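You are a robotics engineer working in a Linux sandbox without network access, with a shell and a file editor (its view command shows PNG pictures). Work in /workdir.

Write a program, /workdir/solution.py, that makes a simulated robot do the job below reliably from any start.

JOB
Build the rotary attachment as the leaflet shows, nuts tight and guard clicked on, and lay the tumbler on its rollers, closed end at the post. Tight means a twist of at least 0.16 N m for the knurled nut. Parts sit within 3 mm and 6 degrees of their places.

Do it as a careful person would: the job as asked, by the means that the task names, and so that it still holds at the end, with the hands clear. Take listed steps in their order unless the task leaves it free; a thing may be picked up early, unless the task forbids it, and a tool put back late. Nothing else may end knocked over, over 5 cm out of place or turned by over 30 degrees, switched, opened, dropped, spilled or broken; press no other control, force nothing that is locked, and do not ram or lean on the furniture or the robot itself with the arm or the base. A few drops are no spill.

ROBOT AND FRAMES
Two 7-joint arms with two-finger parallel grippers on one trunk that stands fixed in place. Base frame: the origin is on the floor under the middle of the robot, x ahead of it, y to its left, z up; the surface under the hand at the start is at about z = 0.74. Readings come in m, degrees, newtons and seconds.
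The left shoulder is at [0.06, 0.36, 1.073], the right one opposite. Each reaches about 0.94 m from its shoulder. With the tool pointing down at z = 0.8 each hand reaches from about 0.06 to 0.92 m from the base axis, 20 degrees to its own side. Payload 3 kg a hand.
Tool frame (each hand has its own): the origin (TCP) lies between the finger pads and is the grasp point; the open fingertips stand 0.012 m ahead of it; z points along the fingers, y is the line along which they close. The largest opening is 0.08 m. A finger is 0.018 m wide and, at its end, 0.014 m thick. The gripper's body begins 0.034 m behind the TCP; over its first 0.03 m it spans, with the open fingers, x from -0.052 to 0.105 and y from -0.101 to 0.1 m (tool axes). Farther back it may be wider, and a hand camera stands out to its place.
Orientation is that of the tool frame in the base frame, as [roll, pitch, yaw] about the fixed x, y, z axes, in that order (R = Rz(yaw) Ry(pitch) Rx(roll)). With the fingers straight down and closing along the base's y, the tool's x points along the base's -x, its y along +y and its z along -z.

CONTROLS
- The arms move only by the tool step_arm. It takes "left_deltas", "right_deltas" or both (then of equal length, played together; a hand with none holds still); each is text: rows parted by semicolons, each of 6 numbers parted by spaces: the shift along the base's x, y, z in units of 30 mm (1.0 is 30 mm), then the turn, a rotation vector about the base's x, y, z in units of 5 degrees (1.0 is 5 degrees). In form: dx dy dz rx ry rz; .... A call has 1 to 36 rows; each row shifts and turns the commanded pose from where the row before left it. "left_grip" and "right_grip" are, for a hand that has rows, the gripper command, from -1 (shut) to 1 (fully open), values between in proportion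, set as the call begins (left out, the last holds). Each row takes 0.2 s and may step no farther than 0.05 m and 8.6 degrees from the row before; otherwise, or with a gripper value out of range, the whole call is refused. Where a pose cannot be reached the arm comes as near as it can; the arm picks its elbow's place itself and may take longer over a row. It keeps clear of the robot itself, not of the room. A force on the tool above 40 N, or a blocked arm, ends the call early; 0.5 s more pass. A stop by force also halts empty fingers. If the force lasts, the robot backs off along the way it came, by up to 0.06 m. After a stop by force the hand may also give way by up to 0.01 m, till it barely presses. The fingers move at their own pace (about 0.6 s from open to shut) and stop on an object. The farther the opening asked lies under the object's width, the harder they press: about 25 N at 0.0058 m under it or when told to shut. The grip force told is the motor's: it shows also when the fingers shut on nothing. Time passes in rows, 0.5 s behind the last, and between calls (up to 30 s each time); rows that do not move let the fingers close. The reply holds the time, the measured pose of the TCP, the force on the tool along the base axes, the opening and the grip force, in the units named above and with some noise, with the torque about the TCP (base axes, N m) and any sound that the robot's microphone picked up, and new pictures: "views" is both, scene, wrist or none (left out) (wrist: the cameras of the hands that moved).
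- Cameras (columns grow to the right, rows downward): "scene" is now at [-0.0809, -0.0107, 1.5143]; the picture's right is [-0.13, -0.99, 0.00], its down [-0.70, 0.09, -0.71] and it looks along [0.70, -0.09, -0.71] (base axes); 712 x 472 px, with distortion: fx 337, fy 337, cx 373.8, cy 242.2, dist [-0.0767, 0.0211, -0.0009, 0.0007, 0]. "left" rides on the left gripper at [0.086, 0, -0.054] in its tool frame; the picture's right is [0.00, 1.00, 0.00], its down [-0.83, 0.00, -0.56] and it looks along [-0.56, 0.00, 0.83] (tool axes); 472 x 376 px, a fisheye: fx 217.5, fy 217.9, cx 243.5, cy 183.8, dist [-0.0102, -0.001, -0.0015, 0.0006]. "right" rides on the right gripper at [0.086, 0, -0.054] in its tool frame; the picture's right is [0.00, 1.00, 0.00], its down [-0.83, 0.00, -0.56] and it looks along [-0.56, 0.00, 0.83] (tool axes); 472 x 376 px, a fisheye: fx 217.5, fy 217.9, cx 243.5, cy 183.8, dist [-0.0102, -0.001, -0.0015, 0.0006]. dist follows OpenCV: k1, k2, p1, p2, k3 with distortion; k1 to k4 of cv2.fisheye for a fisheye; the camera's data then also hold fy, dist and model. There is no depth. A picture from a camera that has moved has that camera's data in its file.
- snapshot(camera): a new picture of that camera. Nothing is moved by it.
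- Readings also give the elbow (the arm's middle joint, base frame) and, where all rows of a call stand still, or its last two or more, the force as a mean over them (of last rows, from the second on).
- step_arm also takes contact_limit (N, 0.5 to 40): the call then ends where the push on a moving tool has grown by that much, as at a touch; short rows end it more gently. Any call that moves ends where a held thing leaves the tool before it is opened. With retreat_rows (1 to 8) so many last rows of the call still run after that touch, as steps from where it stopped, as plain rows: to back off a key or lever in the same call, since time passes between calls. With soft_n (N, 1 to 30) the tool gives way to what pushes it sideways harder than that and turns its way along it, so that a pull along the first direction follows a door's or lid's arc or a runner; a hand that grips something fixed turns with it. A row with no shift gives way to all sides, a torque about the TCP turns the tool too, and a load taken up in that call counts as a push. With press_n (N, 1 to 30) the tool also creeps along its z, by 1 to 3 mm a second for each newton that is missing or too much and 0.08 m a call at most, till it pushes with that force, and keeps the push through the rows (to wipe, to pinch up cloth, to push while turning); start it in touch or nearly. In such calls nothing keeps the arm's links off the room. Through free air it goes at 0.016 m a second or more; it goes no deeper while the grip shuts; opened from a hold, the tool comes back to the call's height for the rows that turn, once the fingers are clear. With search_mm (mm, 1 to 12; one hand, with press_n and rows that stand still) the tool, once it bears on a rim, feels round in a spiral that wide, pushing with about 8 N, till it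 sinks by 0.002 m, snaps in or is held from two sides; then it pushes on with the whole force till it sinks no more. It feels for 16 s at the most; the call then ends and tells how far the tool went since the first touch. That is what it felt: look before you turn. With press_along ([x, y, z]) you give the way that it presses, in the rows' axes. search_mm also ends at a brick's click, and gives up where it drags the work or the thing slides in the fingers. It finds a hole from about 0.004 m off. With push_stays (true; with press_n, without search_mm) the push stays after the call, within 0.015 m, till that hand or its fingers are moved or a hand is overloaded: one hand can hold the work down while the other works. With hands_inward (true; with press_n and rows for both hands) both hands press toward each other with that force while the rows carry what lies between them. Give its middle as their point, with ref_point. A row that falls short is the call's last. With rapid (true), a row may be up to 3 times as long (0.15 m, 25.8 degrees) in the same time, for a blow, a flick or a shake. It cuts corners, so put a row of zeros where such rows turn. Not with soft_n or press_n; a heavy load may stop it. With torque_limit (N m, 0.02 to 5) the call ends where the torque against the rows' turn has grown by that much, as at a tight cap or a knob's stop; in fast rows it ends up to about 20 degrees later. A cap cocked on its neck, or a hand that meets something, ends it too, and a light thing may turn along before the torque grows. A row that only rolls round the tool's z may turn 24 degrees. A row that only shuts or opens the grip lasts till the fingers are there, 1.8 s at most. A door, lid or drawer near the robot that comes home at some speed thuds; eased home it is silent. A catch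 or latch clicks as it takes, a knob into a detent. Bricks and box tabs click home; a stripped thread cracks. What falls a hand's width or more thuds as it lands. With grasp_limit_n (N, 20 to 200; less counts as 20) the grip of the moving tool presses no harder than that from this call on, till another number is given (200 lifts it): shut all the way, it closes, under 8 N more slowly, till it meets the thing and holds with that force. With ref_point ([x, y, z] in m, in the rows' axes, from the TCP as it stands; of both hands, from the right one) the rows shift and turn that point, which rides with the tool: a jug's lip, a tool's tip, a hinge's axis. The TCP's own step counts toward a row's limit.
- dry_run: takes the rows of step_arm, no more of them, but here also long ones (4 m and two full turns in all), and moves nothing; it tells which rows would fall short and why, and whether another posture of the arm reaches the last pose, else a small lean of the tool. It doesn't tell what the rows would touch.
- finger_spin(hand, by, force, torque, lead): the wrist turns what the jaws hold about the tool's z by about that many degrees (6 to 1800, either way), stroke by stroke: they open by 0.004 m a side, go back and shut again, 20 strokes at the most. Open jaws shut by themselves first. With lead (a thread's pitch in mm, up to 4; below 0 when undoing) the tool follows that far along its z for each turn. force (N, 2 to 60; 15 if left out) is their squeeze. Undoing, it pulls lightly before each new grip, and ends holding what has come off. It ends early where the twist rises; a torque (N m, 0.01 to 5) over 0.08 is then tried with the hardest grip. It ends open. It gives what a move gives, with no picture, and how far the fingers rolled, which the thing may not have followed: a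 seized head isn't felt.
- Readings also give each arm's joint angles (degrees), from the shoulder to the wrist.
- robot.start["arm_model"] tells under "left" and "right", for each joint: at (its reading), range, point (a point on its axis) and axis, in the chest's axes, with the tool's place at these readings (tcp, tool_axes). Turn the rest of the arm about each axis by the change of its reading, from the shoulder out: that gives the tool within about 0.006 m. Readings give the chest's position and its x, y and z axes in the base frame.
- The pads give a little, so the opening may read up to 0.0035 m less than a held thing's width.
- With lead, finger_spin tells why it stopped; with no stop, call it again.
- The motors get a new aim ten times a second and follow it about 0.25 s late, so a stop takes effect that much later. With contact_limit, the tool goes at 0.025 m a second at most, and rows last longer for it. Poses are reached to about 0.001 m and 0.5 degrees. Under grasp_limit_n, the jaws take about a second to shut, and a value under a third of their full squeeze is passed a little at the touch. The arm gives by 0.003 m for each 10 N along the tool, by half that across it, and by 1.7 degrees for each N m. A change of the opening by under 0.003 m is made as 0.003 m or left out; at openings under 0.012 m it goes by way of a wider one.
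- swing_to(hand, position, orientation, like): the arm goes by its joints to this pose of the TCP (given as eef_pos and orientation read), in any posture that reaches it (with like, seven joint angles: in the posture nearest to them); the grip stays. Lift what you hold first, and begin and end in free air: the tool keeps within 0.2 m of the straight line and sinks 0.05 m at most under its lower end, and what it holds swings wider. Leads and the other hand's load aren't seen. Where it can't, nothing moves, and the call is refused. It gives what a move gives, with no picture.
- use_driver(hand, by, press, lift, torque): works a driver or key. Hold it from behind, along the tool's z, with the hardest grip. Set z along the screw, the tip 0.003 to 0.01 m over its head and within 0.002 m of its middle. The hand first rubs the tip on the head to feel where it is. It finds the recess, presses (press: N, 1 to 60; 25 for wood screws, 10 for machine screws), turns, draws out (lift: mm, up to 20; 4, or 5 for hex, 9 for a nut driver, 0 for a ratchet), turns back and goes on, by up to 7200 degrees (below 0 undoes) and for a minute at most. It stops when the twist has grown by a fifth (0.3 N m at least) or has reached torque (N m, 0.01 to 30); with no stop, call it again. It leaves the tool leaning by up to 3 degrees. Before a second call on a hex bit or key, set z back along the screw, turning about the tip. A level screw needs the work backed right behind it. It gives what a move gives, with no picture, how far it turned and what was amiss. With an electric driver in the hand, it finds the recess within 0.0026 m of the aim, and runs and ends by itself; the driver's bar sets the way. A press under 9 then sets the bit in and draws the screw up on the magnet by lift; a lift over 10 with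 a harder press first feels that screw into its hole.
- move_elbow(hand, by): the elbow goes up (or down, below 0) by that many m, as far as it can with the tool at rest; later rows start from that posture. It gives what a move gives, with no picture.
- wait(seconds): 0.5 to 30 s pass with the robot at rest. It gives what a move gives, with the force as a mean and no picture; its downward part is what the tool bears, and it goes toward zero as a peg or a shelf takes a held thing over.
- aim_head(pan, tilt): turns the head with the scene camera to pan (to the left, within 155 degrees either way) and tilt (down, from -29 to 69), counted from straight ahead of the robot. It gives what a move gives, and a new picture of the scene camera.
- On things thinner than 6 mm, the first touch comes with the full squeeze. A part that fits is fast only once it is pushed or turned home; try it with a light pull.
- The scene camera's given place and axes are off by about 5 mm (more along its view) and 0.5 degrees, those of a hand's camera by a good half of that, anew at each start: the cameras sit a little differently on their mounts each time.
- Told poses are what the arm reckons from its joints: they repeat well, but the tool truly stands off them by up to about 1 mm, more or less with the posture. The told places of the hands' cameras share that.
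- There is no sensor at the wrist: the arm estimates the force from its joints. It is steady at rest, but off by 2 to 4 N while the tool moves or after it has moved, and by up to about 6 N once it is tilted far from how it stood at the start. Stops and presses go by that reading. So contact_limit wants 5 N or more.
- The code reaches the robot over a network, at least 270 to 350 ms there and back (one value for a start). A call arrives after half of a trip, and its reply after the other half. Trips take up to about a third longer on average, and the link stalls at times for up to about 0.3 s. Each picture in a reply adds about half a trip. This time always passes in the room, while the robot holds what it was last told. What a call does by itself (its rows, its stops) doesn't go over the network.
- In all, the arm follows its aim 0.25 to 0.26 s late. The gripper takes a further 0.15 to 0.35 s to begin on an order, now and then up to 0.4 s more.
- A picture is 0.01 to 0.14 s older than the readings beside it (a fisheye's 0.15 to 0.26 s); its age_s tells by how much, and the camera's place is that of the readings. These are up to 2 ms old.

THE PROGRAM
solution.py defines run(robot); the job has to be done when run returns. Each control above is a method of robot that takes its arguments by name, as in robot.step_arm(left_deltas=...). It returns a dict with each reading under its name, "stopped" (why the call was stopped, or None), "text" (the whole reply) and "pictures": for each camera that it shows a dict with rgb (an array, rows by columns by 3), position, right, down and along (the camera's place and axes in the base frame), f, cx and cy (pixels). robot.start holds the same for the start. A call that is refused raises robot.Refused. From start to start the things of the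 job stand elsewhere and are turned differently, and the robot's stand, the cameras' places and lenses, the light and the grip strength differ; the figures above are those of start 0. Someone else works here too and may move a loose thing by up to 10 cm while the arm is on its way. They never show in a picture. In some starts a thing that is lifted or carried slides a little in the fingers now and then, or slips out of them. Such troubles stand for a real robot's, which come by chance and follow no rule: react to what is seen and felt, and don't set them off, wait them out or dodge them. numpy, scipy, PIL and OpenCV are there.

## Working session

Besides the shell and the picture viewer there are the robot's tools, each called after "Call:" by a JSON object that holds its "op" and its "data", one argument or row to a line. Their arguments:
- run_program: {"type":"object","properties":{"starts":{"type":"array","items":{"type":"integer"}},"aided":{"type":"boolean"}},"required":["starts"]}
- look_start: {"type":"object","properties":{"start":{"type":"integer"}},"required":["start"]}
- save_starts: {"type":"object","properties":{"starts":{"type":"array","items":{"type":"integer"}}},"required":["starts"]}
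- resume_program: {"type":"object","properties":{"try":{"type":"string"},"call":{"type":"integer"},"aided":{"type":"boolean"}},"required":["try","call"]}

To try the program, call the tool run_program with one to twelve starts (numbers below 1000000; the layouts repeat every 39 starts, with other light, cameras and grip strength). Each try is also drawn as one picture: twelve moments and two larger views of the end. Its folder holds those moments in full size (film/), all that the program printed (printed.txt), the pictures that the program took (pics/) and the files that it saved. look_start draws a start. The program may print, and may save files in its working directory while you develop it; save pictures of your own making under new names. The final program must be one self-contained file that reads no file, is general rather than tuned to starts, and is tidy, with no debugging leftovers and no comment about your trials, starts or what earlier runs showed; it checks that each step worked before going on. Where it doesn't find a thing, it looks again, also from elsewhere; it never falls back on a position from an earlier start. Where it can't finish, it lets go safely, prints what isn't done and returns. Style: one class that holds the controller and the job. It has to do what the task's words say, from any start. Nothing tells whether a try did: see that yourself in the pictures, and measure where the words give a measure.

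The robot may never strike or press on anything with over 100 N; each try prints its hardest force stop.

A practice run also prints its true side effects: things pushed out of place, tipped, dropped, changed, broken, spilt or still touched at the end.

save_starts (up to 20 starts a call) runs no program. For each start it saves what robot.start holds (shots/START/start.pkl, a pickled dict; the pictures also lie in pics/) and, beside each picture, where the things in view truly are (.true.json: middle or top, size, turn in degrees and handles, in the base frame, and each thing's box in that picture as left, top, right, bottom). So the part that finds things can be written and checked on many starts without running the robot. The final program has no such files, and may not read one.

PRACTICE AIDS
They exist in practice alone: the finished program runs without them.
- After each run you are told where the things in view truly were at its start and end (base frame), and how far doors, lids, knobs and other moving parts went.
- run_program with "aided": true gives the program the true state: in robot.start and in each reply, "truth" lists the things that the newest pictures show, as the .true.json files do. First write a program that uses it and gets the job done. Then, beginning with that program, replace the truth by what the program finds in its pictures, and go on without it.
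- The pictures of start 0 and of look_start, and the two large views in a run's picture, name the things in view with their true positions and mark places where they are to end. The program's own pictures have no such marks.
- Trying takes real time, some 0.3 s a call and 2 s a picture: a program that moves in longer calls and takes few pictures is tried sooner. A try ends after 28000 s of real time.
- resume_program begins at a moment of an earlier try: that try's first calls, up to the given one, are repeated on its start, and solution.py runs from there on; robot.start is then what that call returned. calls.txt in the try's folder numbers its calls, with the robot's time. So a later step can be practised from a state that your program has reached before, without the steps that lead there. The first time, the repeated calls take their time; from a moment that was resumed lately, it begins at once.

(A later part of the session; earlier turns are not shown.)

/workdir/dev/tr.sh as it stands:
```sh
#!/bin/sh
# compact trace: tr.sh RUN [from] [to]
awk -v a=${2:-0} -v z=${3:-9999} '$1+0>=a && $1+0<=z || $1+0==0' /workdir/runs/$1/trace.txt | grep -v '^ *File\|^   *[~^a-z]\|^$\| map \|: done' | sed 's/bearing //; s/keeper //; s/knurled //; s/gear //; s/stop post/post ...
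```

View /workdir/dev/m.png

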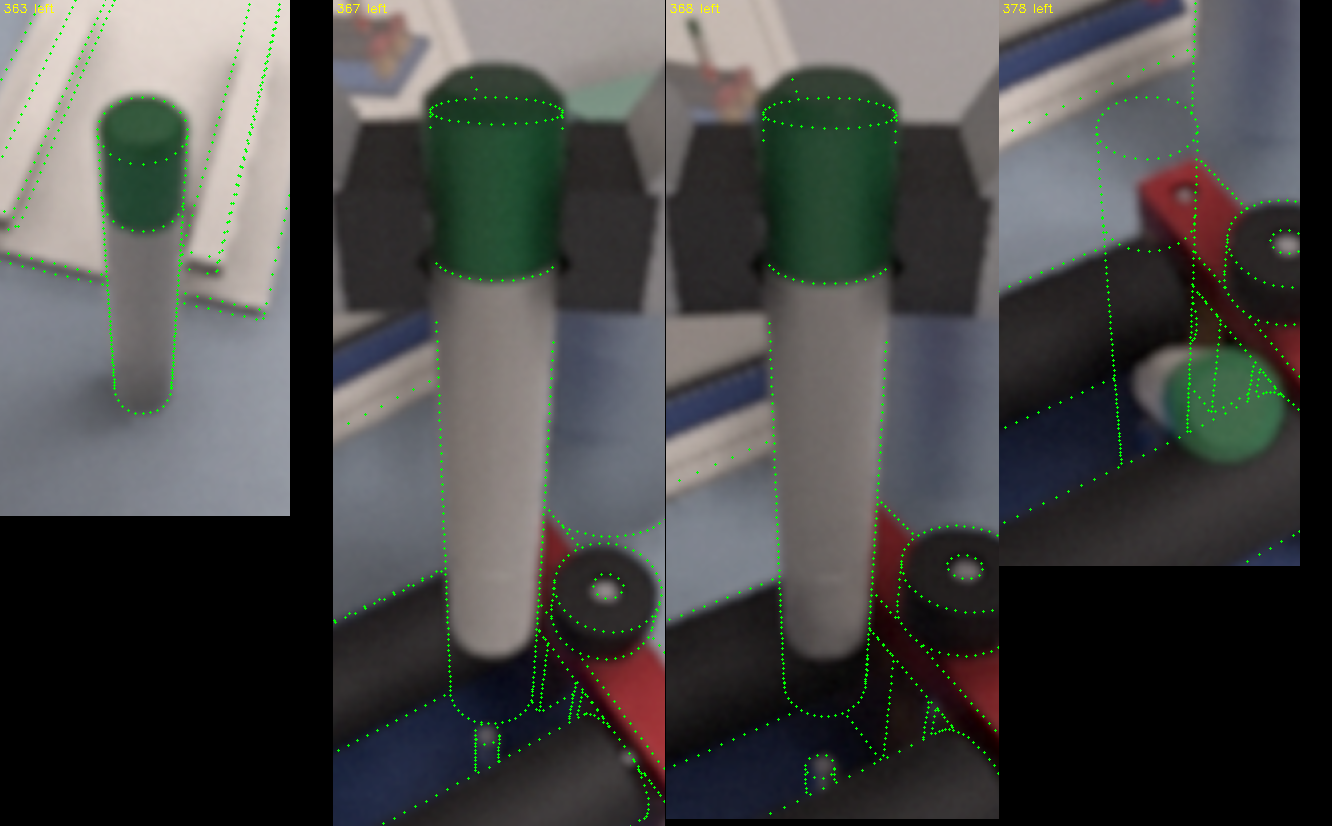

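```bash
cd /workdir/dev; ./tr.sh 022_start123 370 540 | grep -v "base(" | cut -c1-135 | awk 'NR<62'
```

```text
 371 972.8 STOP stopped in row 5 (left hand): the held thing left the tool; the commanded pose is now the measured one
 371 974.5 * the guard slipped out of the fingers
 381 1012.4 see8(True moved 1.0 0) tumbler q0.68 [637 -209 796] err [-0.1 -0.9 0.1] yaw 0.2/-125.0 t 0.0/0
 381 1012.4 see8(True moved 0.7 0) post q0.71 [644 40 793] err [-0.8 -0.5 -0.3] yaw -0.2/2.0 t 0.0/0
 383 1024.6 see2(True moved 1.3 5) guard q0.80 [660 -13 754] err [-1.4 -0.8 0.7] yaw -84.7/96.0 t 86.3/87
 383 1024.6 take guard right hop cost 18.8 leans [19, 56] tight 0
 384 1032.6 see1(True moved 1.8 0) guard q0.88 [659 -11 754] err [-2.4 0.8 0.7] yaw -85.7/96.0 t 86.5/87
 395 1071.3 see2(False moved 0.0 0) guard q0.10 [614 92 772] err [-66. -36. 12.] yaw 0.0/73.0 t 0.0/102
 395 1071.3 * the guard is not where it was; looking for it
 401 1095.1 see2(True moved 2.1 1) guard q0.81 [679 129 762] err [-1.2 1.3 1.6] yaw -114.8/73.0 t 102.1/102
 401 1095.1 take guard right hop cost 18.5 leans [27, 63] tight 0
 405 1109.7 see1(True moved 3.3 1) guard q0.89 [679 126 760] err [-0.6 -1.7 0.4] yaw -111.7/73.0 t 101.4/102
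 415 1140.8 see2(False moved 0.0 0) guard q0.07 [686 -16 767] err [-23. -49. 8.] yaw 90.0/57.0 t 0.0/90
 415 1140.8 * the guard is not where it was; looking for it
 420 1161.3 see2(True moved 1.1 2) guard q0.77 [709 33 759] err [-0.4 -0.3 0.3] yaw -127.9/57.0 t 90.7/90
 420 1161.3 take guard right hop cost 18.4 leans [17, 63] tight 0
 421 1168.3 see1(True moved 1.0 1) guard q0.84 [709 32 758] err [-0.4 -0.9 -0.5] yaw -119.2/57.0 t 89.6/90
 436 1212.7 see2(False moved 0.0 0) guard q0.08 [614 92 772] err [-68. 77. 19.] yaw 0.0/109.0 t 0.0/97
 436 1212.7 * the guard is not where it was; looking for it
 441 1233.2 see2(True moved 1.9 1) guard q0.78 [680 16 754] err [-1.6 0.5 0.8] yaw -77.8/109.0 t 97.4/97
 441 1233.2 take guard right hop cost 17.8 leans [30, 56] tight 0
 444 1241.6 see1(True moved 2.7 1) guard q0.88 [682 14 753] err [0.5 -1.2 0.3] yaw -78.3/109.0 t 96.6/97
 453 1271.0 see2(False moved 0.0 0) guard q0.17 [686 -88 767] err [14. -1. 18.] yaw 120.0/116.0 t 0.0/90
 453 1271.0 * the guard is not where it was; looking for it
 458 1291.2 see2(True moved 0.6 0) guard q0.79 [671 -87 750] err [-0.8 -0.1 0.5] yaw -173.3/116.0 t 90.0/90
 458 1291.2 take guard right hop cost 15.8 leans [22, 56] tight 0
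 459 1296.6 see1(False moved 0.0 0) guard q0.15 [671 -87 750] err [-57.8 -36.1 0.5] yaw -173.4/116.0 t 90.0/90
 461 1309.4 see2(False moved 0.0 0) guard q0.13 [671 -87 750] err [-57.8 -36.1 0.5] yaw -173.4/116.0 t 90.0/90
 461 1309.4 * the guard is not where it was; looking for it
 466 1329.5 see2(True moved 1.2 0) guard q0.77 [729 -51 749] err [-0.4 0.3 0.5] yaw -156.4/116.0 t 90.0/90
 466 1329.5 take guard right hop cost 16.1 leans [15, 63] tight 0
 467 1334.4 see1(True moved 1.3 0) guard q0.85 [730 -51 750] err [0.9 0.3 0.5] yaw -150.1/116.0 t 90.0/90
 479 1370.8 see2(False moved 0.0 0) guard q0.13 [614 92 772] err [-32. -35. 18.] yaw 0.0/-41.0 t 0.0/90
 479 1370.8 * the guard is not where it was; looking for it
 487 1396.7 see2(True moved 2.0 1) guard q0.81 [646 127 753] err [-0.3 0.4 -0.9] yaw 54.8/-41.0 t 89.4/90
 487 1396.7 take guard left hop cost 18.9 leans [22, 56] tight 0
 490 1402.9 see1(True moved 0.8 1) guard q0.85 [645 127 754] err [-0.9 0.2 -0.5] yaw 141.6/-41.0 t 90.4/90
 501 1433.8 see2(False moved 0.0 0) guard q0.38 [650 296 767] err [9. 3. 11.] yaw 90.0/-92.0 t 0.0/76
 501 1433.8 * the guard is not where it was; looking for it
 506 1454.0 see2(True moved 0.7 1) guard q0.82 [639 294 757] err [-1.6 1.2 1. ] yaw 90.4/-92.0 t 74.3/76
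 506 1454.0 take guard left hop cost 14.0 leans [29, 33] tight 0
 507 1461.2 see1(True moved 3.6 9) guard q0.66 [639 296 760] err [-1.7 2.5 4.4] yaw -90.5/-92.0 t 65.1/76
 520 1490.3 see2(False moved 0.0 0) guard q0.30 [770 320 767] err [-1. 1. 10.] yaw 90.0/-86.0 t 0.0/77
 520 1490.3 * the guard is not where it was; looking for it
 527 1513.1 see2(True moved 0.7 1) guard q0.73 [770 320 758] err [-0.7 0.8 0.8] yaw 95.1/-86.0 t 76.2/77
 527 1513.1 take guard left hop cost 16.9 leans [2, 63] tight 0
 528 1517.4 see1(True moved 1.7 1) guard q0.76 [772 319 758] err [0.7 -0.1 1.1] yaw 93.2/-86.0 t 76.7/77
 533 1533.9 * the left hand did not get to its place
 540 1553.8 see1(True moved 1.0 1) guard q0.81 [772 318 758] err [0.4 -0.9 0. ] yaw 93.5/-86.0 t 76.8/77
```

```bash
cd /workdir && wc -l parts/*.py && ls
```

```text
Run 018 (aided 1,7,8,15,16,37): 1,16 ok. Found: neighbour's grey parts beyond yellow tape missed by carve; nut stroke pivot drift drags base; sight_base fallback weak; tumbler q low (mirror/table edges); false 5deg slide on end-on block; far blocks need rough grasps; rollers in 37 need closing tilt. dev/v9.py = height map picture, v10.py stroke misses
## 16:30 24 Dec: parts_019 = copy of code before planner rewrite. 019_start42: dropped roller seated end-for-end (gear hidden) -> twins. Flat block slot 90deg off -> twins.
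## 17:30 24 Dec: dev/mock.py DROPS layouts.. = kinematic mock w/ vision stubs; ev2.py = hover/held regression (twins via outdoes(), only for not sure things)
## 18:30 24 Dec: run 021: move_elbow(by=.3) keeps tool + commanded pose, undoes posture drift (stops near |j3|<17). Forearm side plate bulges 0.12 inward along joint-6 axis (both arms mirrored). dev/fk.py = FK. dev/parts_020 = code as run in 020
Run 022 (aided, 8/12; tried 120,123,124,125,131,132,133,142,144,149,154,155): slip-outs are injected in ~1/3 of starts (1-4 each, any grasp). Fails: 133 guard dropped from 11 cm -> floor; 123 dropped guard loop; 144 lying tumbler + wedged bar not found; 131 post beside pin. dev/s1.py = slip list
   198 parts/a_geom.py
   138 parts/b_parts.py
   365 parts/c_vision.py
   479 parts/d_plan.py
   560 parts/e_job.py
   318 parts/f_job.py
  2058 total
build.sh
dev
parts
pics
runs
shots
solution.py
src
start0
```

```bash
cd /workdir && cat parts/a_geom.py parts/b_parts.py
```

```text
"""Builds the rotary attachment in the leaflet's order and lays the tumbler on its rollers.

Every part has a model made of boxes and rods. The hand cameras find the parts by colour and fit the
models to the edges in the pictures; the same models give a height map against which grasps, paths
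and hand-overs are planned. Each part is looked at before it is taken, in the hand above its pins,
and again when it is seated.
"""
import itertools
import math
from functools import lru_cache
from types import SimpleNamespace as Record

import cv2
import numpy as np
from scipy.spatial.transform import Rotation

MM = 0.001
X, Y, Z = np.eye(3)
TABLE = 0.74
HANDS = {'left': 1, 'right': -1}


# ---------------------------------------------------------------------------------------- geometry

def frame(at=(0, 0, 0), turn=None):
    """A rigid transform from a position and a rotation matrix."""
    T = np.eye(4)
    T[:3, 3] = at
    if turn is not None:
        T[:3, :3] = turn
    return T


def rot(axis, degrees):
    """The rotation matrix for a turn about a unit axis."""
    return cv2.Rodrigues(np.asarray(axis, float) * math.radians(degrees))[0]


def rotvec(turn):
    return Rotation.from_matrix(turn).as_rotvec()


def swing(start, end):
    """The smallest rotation that takes one unit vector to another."""
    axis = np.cross(start, end)
    if np.linalg.norm(axis) < 1e-9:
        axis = np.cross(start, np.roll(start, 1) + [0.1, 0.2, 0.3])
    return rot(unit(axis), angle(start, end))


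def angle(a, b):
    return math.degrees(math.acos(np.clip(np.dot(a, b), -1, 1)))


def unit(v):
    v = np.asarray(v, float)
    return v / (np.linalg.norm(v, axis=-1, keepdims=True) + 1e-12)


def inverse(T):
    return frame(-T[:3, :3].T @ T[:3, 3], T[:3, :3].T)


def carry(T, points):
    return np.asarray(points, float) @ T[:3, :3].T + T[:3, 3]


def shifted(T, shift):
    return frame(T[:3, 3] + shift, T[:3, :3])


def turned(T, turn, pivot):
    """A pose rotated about a point."""
    return frame(pivot + turn @ (T[:3, 3] - pivot), turn @ T[:3, :3])


def box(stuff, x, y, z):
    """A box from its bounds in millimetres."""
    bounds = np.sort(np.array([x, y, z], float)) * MM
    return Record(stuff=stuff, round=False, pose=frame(bounds.mean(1)), half=(bounds[:, 1] - bounds[:, 0]) / 2)


def rod(stuff, diameter, x, y, z):
    """A cylinder in millimetres; of x, y and z the one along its axis is a (low, high) pair."""
    axis = [np.ndim(v) for v in (x, y, z)].index(1)
    low, high = (x, y, z)[axis]
    turn = np.roll(np.eye(3), axis + 1, axis=0)
    return Record(stuff=stuff, round=True, pose=frame([np.mean(v) * MM for v in (x, y, z)], turn),
                  half=np.array([diameter, diameter, high - low]) * MM / 2)


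def moved(solid, T):
    return Record(stuff=solid.stuff, round=solid.round, pose=T @ solid.pose, half=solid.half)


def gather(placed):
    """Packs (shape, pose) pairs into arrays of solids in the base frame."""
    rows = [(i, solid, pose @ solid.pose) for i, (shape, pose) in enumerate(placed) for solid in shape]
    poses = np.array([r[2] for r in rows])
    return Record(owner=np.array([r[0] for r in rows]), stuff=np.array([r[1].stuff for r in rows]),
                  round=np.array([r[1].round for r in rows]), half=np.array([r[1].half for r in rows]),
                  R=poses[:, :3, :3], at=poses[:, :3, 3])


def cast(solids, origin, rays):
    """The first solid on each ray (-1 for none), the distance to it and its normal there."""
    o = np.einsum('mji,mj->mi', solids.R, origin - solids.at)
    reach = np.linalg.norm(solids.half, axis=1)[:, None]
    ahead = (solids.at - origin) @ rays.T
    m, n = np.nonzero((ahead > -reach) & (((solids.at - origin) ** 2).sum(1)[:, None] - ahead ** 2 < reach ** 2))
    o, h, is_round = o[m], solids.half[m], solids.round[m]
    d = np.einsum('kji,kj->ki', solids.R[m], rays[n])
    d[np.abs(d) < 1e-9] = 1e-9
    enter, leave = (-np.sign(d) * h - o) / d, (np.sign(d) * h - o) / d
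    a, b = (d[:, :2] ** 2).sum(1), (d[:, :2] * o[:, :2]).sum(1)
    root = np.sqrt(np.maximum(b * b - a * ((o[:, :2] ** 2).sum(1) - h[:, 0] ** 2), 0))
    enter[is_round, :2] = ((-b - root) / a)[is_round, None]
    leave[is_round, :2] = ((-b + root) / a)[is_round, None]
    t, face = enter.max(1), enter.argmax(1)
    hits = np.nonzero((t < leave.min(1)) & (t > 0))[0]
    hits = hits[np.argsort(-t[hits])]
    first = np.full(len(rays), -1)
    first[n[hits]] = hits
    seen = first >= 0
    k = first[seen]
    local = np.eye(3)[face[k]] * -np.sign(d[k])
    curved = is_round[k] & (face[k] < 2)
    local[curved] = unit((o[k] + t[k, None] * d[k]) * [1, 1, 0])[curved]
    index, distance, normal = np.full(len(rays), -1), np.full(len(rays), 9.0), np.zeros((len(rays), 3))
    index[seen], distance[seen], normal[seen] = m[k], t[k], np.einsum('kij,kj->ki', solids.R[m[k]], local)
    return index, distance, normal


def from_above(shape, pose, xs, ys):
    """The height (-1 where there is none) and the stuff of a shape over a grid."""
    eye = pose[:3, 3] + 100 * Z
    grid = np.stack(np.meshgrid(xs, ys, [pose[2, 3]], indexing='ij'), -1).reshape(-1, 3)
    solids = gather([(shape, pose)])
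    rays = unit(grid - eye)
    index, distance, _ = cast(solids, eye, rays)
    height = np.where(index >= 0, eye[2] + distance * rays[:, 2], -1)
    stuff = np.where(index >= 0, solids.stuff[index], '')
    return height.reshape(len(xs), -1).astype(np.float32), stuff.reshape(len(xs), -1)


def gap(shape, points):
    """The signed distance of points from a shape."""
    least = np.full(points.shape[:-1], np.inf)
    for solid in shape:
        local = carry(inverse(solid.pose), points)
        q = np.abs(local) - solid.half
        if solid.round:
            q = np.stack([np.hypot(local[..., 0], local[..., 1]) - solid.half[0], q[..., 2]], -1)
        least = np.minimum(least, np.linalg.norm(np.maximum(q, 0), axis=-1) + np.minimum(q.max(-1), 0))
    return least


def skin(shape, pitch):
    """Points spread over the surfaces of a shape."""
    points = []
    for solid in shape:
        axes = [np.linspace(-1, 1, int(2 * h / pitch) + 2) for h in solid.half]
        grid = np.stack(np.meshgrid(*axes), -1).reshape(-1, 3)
        grid = grid[np.abs(grid).max(1) == 1]
        if solid.round:
            grid[:, :2] = unit(grid[:, :2]) * np.abs(grid[:, :2]).max(1, keepdims=True)
        points.append(carry(solid.pose, grid * solid.half))
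    return np.vstack(points)


def creases(shape, eye, pitch):
    """Points and directions along the edges and outlines of a shape, for an eye in its frame."""
    points, tangents = [], []
    for solid in shape:
        radius, _, height = solid.half
        if solid.round:
            angles = np.linspace(0, 2 * np.pi, int(np.clip(2 * np.pi * radius / pitch, 6, 80)), endpoint=False)
            ring = np.stack([np.cos(angles), np.sin(angles), 0 * angles], 1)
            for end in (height, -height) if height > 0.3 * MM else (0,):
                points.append(carry(solid.pose, ring * radius + end * Z))
                tangents.append(ring[:, [1, 0, 2]] * [-1, 1, 0] @ solid.pose[:3, :3].T)
            ex, ey, _ = (eye - solid.pose[:3, 3]) @ solid.pose[:3, :3]
            spread = math.acos(min(1, radius / (math.hypot(ex, ey) + 1e-9)))
            sides = [math.atan2(ey, ex) + side * spread for side in (1, -1)]
            lines = [(2, radius * np.array([[math.cos(a), math.sin(a), 0] for a in sides]))]
        else:
            corners = np.array([[0, 1, 1], [0, 1, -1], [0, -1, 1], [0, -1, -1]])
            lines = [(axis, np.roll(corners, axis, 1) * solid.half) for axis in range(3)]
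        for axis, starts in lines:
            if solid.half[axis] > 0.3 * MM:
                count = int(np.clip(2 * solid.half[axis] / pitch, 2, 60))
                local = np.repeat(starts[:, None], count, 1)
                local[..., axis] = ((np.arange(count) + 0.5) / count * 2 - 1) * solid.half[axis]
                points.append(carry(solid.pose, local.reshape(-1, 3)))
                tangents.append(np.tile(solid.pose[:3, axis], (len(points[-1]), 1)))
    return np.vstack(points), np.vstack(tangents)


# ------------------------------------------------------------------------------------------- parts

SIDES = (1, -1)
PLATE_TOP = 14
ROWS = (-54.5, 118.5)
LYING = rot(Y, 90)


def kind_of(name, stuffs, shape, rests=(Z,), halves=False, twins=(), pinches=(), seats=(), sign=None, loose=False, entry=(0, 0, 0)):
    """A kind of thing.

    stuffs: the colours it is found by; rests: the own axes that can point up; halves: whether half a
    turn about its z leaves it the same; twins: turns (axis, degrees) after which it looks nearly the
    same; pinches: (point in mm, closing axis, width in mm, cost); seats: its places in the plate's
    frame; sign: the shape to scan for, if not the whole; loose: whether it often lies askew; entry:
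    where it is lowered to, from its seat, in mm.
    """
    is_round = all(solid.round for solid in shape)
    points = skin(shape, 4 * MM)
    bulk = max(shape, key=lambda solid: solid.half.prod()).stuff
    body = skin([solid for solid in shape if solid.stuff == bulk], 8 * MM)
    core = (body.min(0) + body.max(0)) / 2
    turns = range(0, 360, 15) if is_round else (0, 180) if halves else (0,)
    return Record(name=name, stuffs=stuffs.split(), shape=shape, rests=rests, round=is_round, pinches=pinches,
                  turns=np.array([frame(turn=rot(Z, a)) for a in turns]), twins=[turned(np.eye(4), rot(*twin), core) for twin in twins],
                  seats=seats, sign=sign or shape, loose=loose, entry=np.array(entry) * MM, skin=points, core=core,
                  middle=(points.min(0) + points.max(0)) / 2, radius=np.linalg.norm(np.ptp(points, axis=0)) / 2)


def thing_of(kind, pose):
    """A thing that is not built in yet. It is sure if it cannot have been taken for a look-alike pose."""
    return Record(kind=kind, pose=pose, seat=None, quality=0, sure=False)


def seat(u, v, height, turn=None):
    return frame(np.array([u, v, PLATE_TOP + height]) * MM, turn)


def pins(diameter, us, vs, top):
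    return [rod('steel', diameter, u, v, (13, top)) for u in us for v in vs]


BASE = kind_of('base', 'blue', [box('blue', (-140, 140), (-60, 60), (3, 13.3))]
               + pins(4.5, [-113.5], (29, -29), 27) + pins(4, [-80], (50, -50), 24) + pins(5.5, [90.5], [0], 36)
               + pins(4.5, ROWS, (35, -35), 58) + pins(4, ROWS, (13, -13), 25) + pins(5.5, ROWS, [0], 73),
               sign=[box('blue', (-140, 140), (-60, 60), (3, 13.3))])
TRAY = kind_of('tray', 'white', [box('white', (-45, 45), (-129, 129), (0, 5))]
               + [box('white', (22 * s, 31 * s), (20, 122), (5, 13)) for s in SIDES]
               + [rod('steel', 4, 0, y, (5, top)) for y, top in ((0, 12), (-55, 12), (-105, 22))],
               sign=[box('white', (-45, 45), (-129, 129), (0, 5))])
LEAFLET = kind_of('leaflet', 'white', [moved(box('white', (0, 1), (-211, 211), (0, 297)), frame(2 * MM * Z, rot(Y, 30)))],
                  sign=[box('white', (0, 16), (-211, 211), (0, 4))])
CRADLE = kind_of('cradle', 'white', [box('white', (-50, 68), (-29, 29), (0, 4))]
                 + [box('white', x, (-29, 29), (4, 10)) for x in ((-42, -30), (48, 60))]
                 + [box('white', x, (13.5 * s, 20 * s), (10, 25)) for x in ((-42, -30), (48, 60)) for s in SIDES])
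BLOCK = kind_of('bearing block', 'brass', [box('brass', (-8, 8), (-17, 17), (0, 26))]
                + [box('brass', (-8, 8), (5.5 * s, 17 * s), (26, 35)) for s in SIDES]
                + [rod('dark', 5.5, 0, 11 * s, z) for s in SIDES for z in ((35, 35.1), (-0.1, 0))],
                rests=(Z, X, Y, -Z), halves=True, twins=[(X, 90), (X, 180), (X, 270)],
                pinches=[((0, 0, 25), X, 16, 0), ((0, 0, 17), X, 16, 0.6), ((0, 0, 20), Y, 34, 1), ((0, 0, 28), Y, 34, 1.5),
                         ((0, 0, 9), Y, 34, 1.5)] + [((0, 8 * s, z), X, 16, 2) for s in SIDES for z in (9, 25)],
                seats=[seat(u, v, 0) for u in ROWS for v in (24, -24)])
MOTOR = kind_of('motor', 'black',
                [box('steel', (-21, 21), (-36, 36), (0, 8)), box('black', (-13, 13), (-20.4, 20.4), (8, 46)),
                 box('white', (-10.3, 10.3), (-7.1, 7.1), (46, 46.1)),
                 rod('steel', 5, (21, 29), 0, 24.5), rod('white', 19, (29, 39), 0, 24.5)]
                + [box('steel', (13 * s, 21 * s), (-21, 21), (8, 46)) for s in SIDES]
                + [rod('dark', 6.6, 0, 29 * s, (8, 8.1)) for s in SIDES],
                rests=(Z, X, -Z, unit([0, 0.93, -0.367]), unit([0, -0.93, -0.367]), -X), twins=[(Z, 180)],
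                pinches=[((0, 0, 32), Y, 41, 0), ((0, 0, 43), X, 42, 1), ((0, 0, 4), X, 42, 3)]
                + [((10 * s, 0, 34), Y, 41, 2) for s in SIDES]
                + [((0, y * s, z), X, 42, 3) for y, z in ((16, 40), (20, 30), (20, 18), (24, 5)) for s in SIDES],
                seats=[seat(-113.5, 0, 0)])
ROLLER = kind_of('roller', 'black', [rod('black', 26, 0, 0, (-65.5, 84)), rod('white', 30.5, 0, 0, (-107.5, -97.5)),
                                     rod('steel', 8, 0, 0, (-97.5, -65.5)), rod('steel', 8, 0, 0, (84, 108.5))],
                 rests=(X,), loose=True, twins=[(X, 180)],
                 pinches=[((0, 0, 8 + d), Y, 26, abs(d) / 40) for d in (0, -20, 20, -55, 60)],
                 seats=[seat(23.5, v, 30, LYING) for v in (24, -24)])
BAR = kind_of('keeper bar', 'red', [box('red', (-8, 8), (-42.8, 42.8), (0, 10.3))]
              + [rod('dark', d, 0, y, z) for d, y in ((6.5, 0), (5.5, 35), (5.5, -35)) for z in ((10.3, 10.4), (-0.1, 0))],
              rests=(Z, X), halves=True, loose=True, twins=[(Y, 90)],
              pinches=[((0, y, 8), X, 16, abs(y) / 25) for y in (0, 14, -14, 30, -30)] + [((6, 0, 5.15), Z, 10, 1)],
              seats=[seat(u, 0, 35) for u in ROWS])
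NUT = kind_of('knurled nut', 'black', [rod('black', 21.6, 0, 0, (4.6, 15)), rod('steel', 12, 0, 0, (0, 4.6)),
                                       rod('dark', 6, 0, 0, (15, 15.1)), rod('dark', 6, 0, 0, (-0.1, 0))],
              rests=(Z, unit(X + Z), X, -Z), loose=True, twins=[(X, 180)], pinches=[((0, 0, 11), Y, 22, 0)],
              seats=[seat(u, 0, 45) for u in ROWS], entry=(0, 0, 6))
GUARD = kind_of('gear guard', 'yellow', [box('yellow', (-9.5, 9.5), (-56, 56), (50, 54))]
                + [box('yellow', (-9.5, 9.5), (42 * s, 56 * s), (0, 50)) for s in SIDES],
                rests=(Z, X, -Z), halves=True,
                pinches=[((0, y, 53), X, 19, abs(y) / 60) for y in (0, 33, -33)]
                + [((0, 49 * s, 50), X, 19, 0.4) for s in SIDES] + [((0, 49 * s, z), Y, 14, 2) for s in SIDES for z in (12, 22, 29)],
                seats=[seat(-80, 0, 0)])
POST = kind_of('stop post', 'green white', [rod('white', 10, 0, 0, (0, 1.6)), rod('white', 13.9, 0, 0, (1.6, 78)),
                                            rod('green', 13.9, 0, 0, (78, 95.5))],
               rests=(Z, X), pinches=[((0, 0, 84), Y, 14, 0), ((0, 0, 62), Y, 14, 0.5)], seats=[seat(90.5, 0, 0)])
TUMBLER = kind_of('tumbler', 'black mirror', [rod('mirror', 56.4, 0, 0, (0, 112)), rod('black', 53.2, 0, 0, (112, 112.1))],
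                  rests=(Z, X), twins=[(X, 180)], pinches=[((0, 0, z), Y, 56, (z - 56) / 40) for z in (56, 75, 85, 92, 99)],
                  seats=[seat(82.5, 0, 63.2, LYING.T)], entry=(-7, 0, 0))
ORDER = (BLOCK, MOTOR, ROLLER, BAR, NUT, GUARD, POST, TUMBLER)

HAND_BODY = [box('hand', (-21, 21), (-103, 103), (-100, -34)), box('hand', (20, 105), (-13, 13), (-85, -40)),
             box('hand', (-52, -20), (-25, 25), (-85, -38)), rod('hand', 96, 0, 0, (-260, -100))]


def fingers(opening, grow=0):
    """Both fingers in the tool frame at an opening (m), thickened by some millimetres."""
    inner = opening / MM / 2
    pieces = ((9, 0, 14.5, -6, 12), (9.5, 4, 21, -14, -5), (10.5, 3, 28, -34, -14))
    return [box('hand', (-w - grow, w + grow), (s * (inner + near), s * (inner + far + grow)), (back - grow, tip + grow))
            for w, near, far, back, tip in pieces for s in SIDES]


def resting(kind, up, yaw, at):
    """The pose of a thing that stands over a point with the given own axis up."""
    turn = rot(Z, yaw) @ swing(up, Z)
    centre = turn @ kind.middle
    return frame(np.asarray(at) - [centre[0], centre[1], (kind.skin @ turn[2]).min()], turn)


def middle(thing):
    return carry(thing.pose, thing.kind.middle)


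def mismatch(kind, a, b):
    """The distance (m) and the angle (degrees) between two poses of a thing, symmetry allowed for."""
    distance = np.linalg.norm(carry(a, kind.middle) - carry(b, kind.middle))
    if kind.round:
        return distance, angle(a[:3, 2], b[:3, 2])
    return distance, math.degrees(min(np.linalg.norm(rotvec((a @ turn)[:3, :3] @ b[:3, :3].T)) for turn in kind.turns))


def overlap(a, b):
    """Whether two things would be in the same place."""
    inside = gap(b.kind.shape, carry(inverse(b.pose) @ a.pose, a.kind.skin)).min() < -4 * MM
    return inside or (a.kind is b.kind and np.linalg.norm(middle(a) - middle(b)) < 0.012)
```

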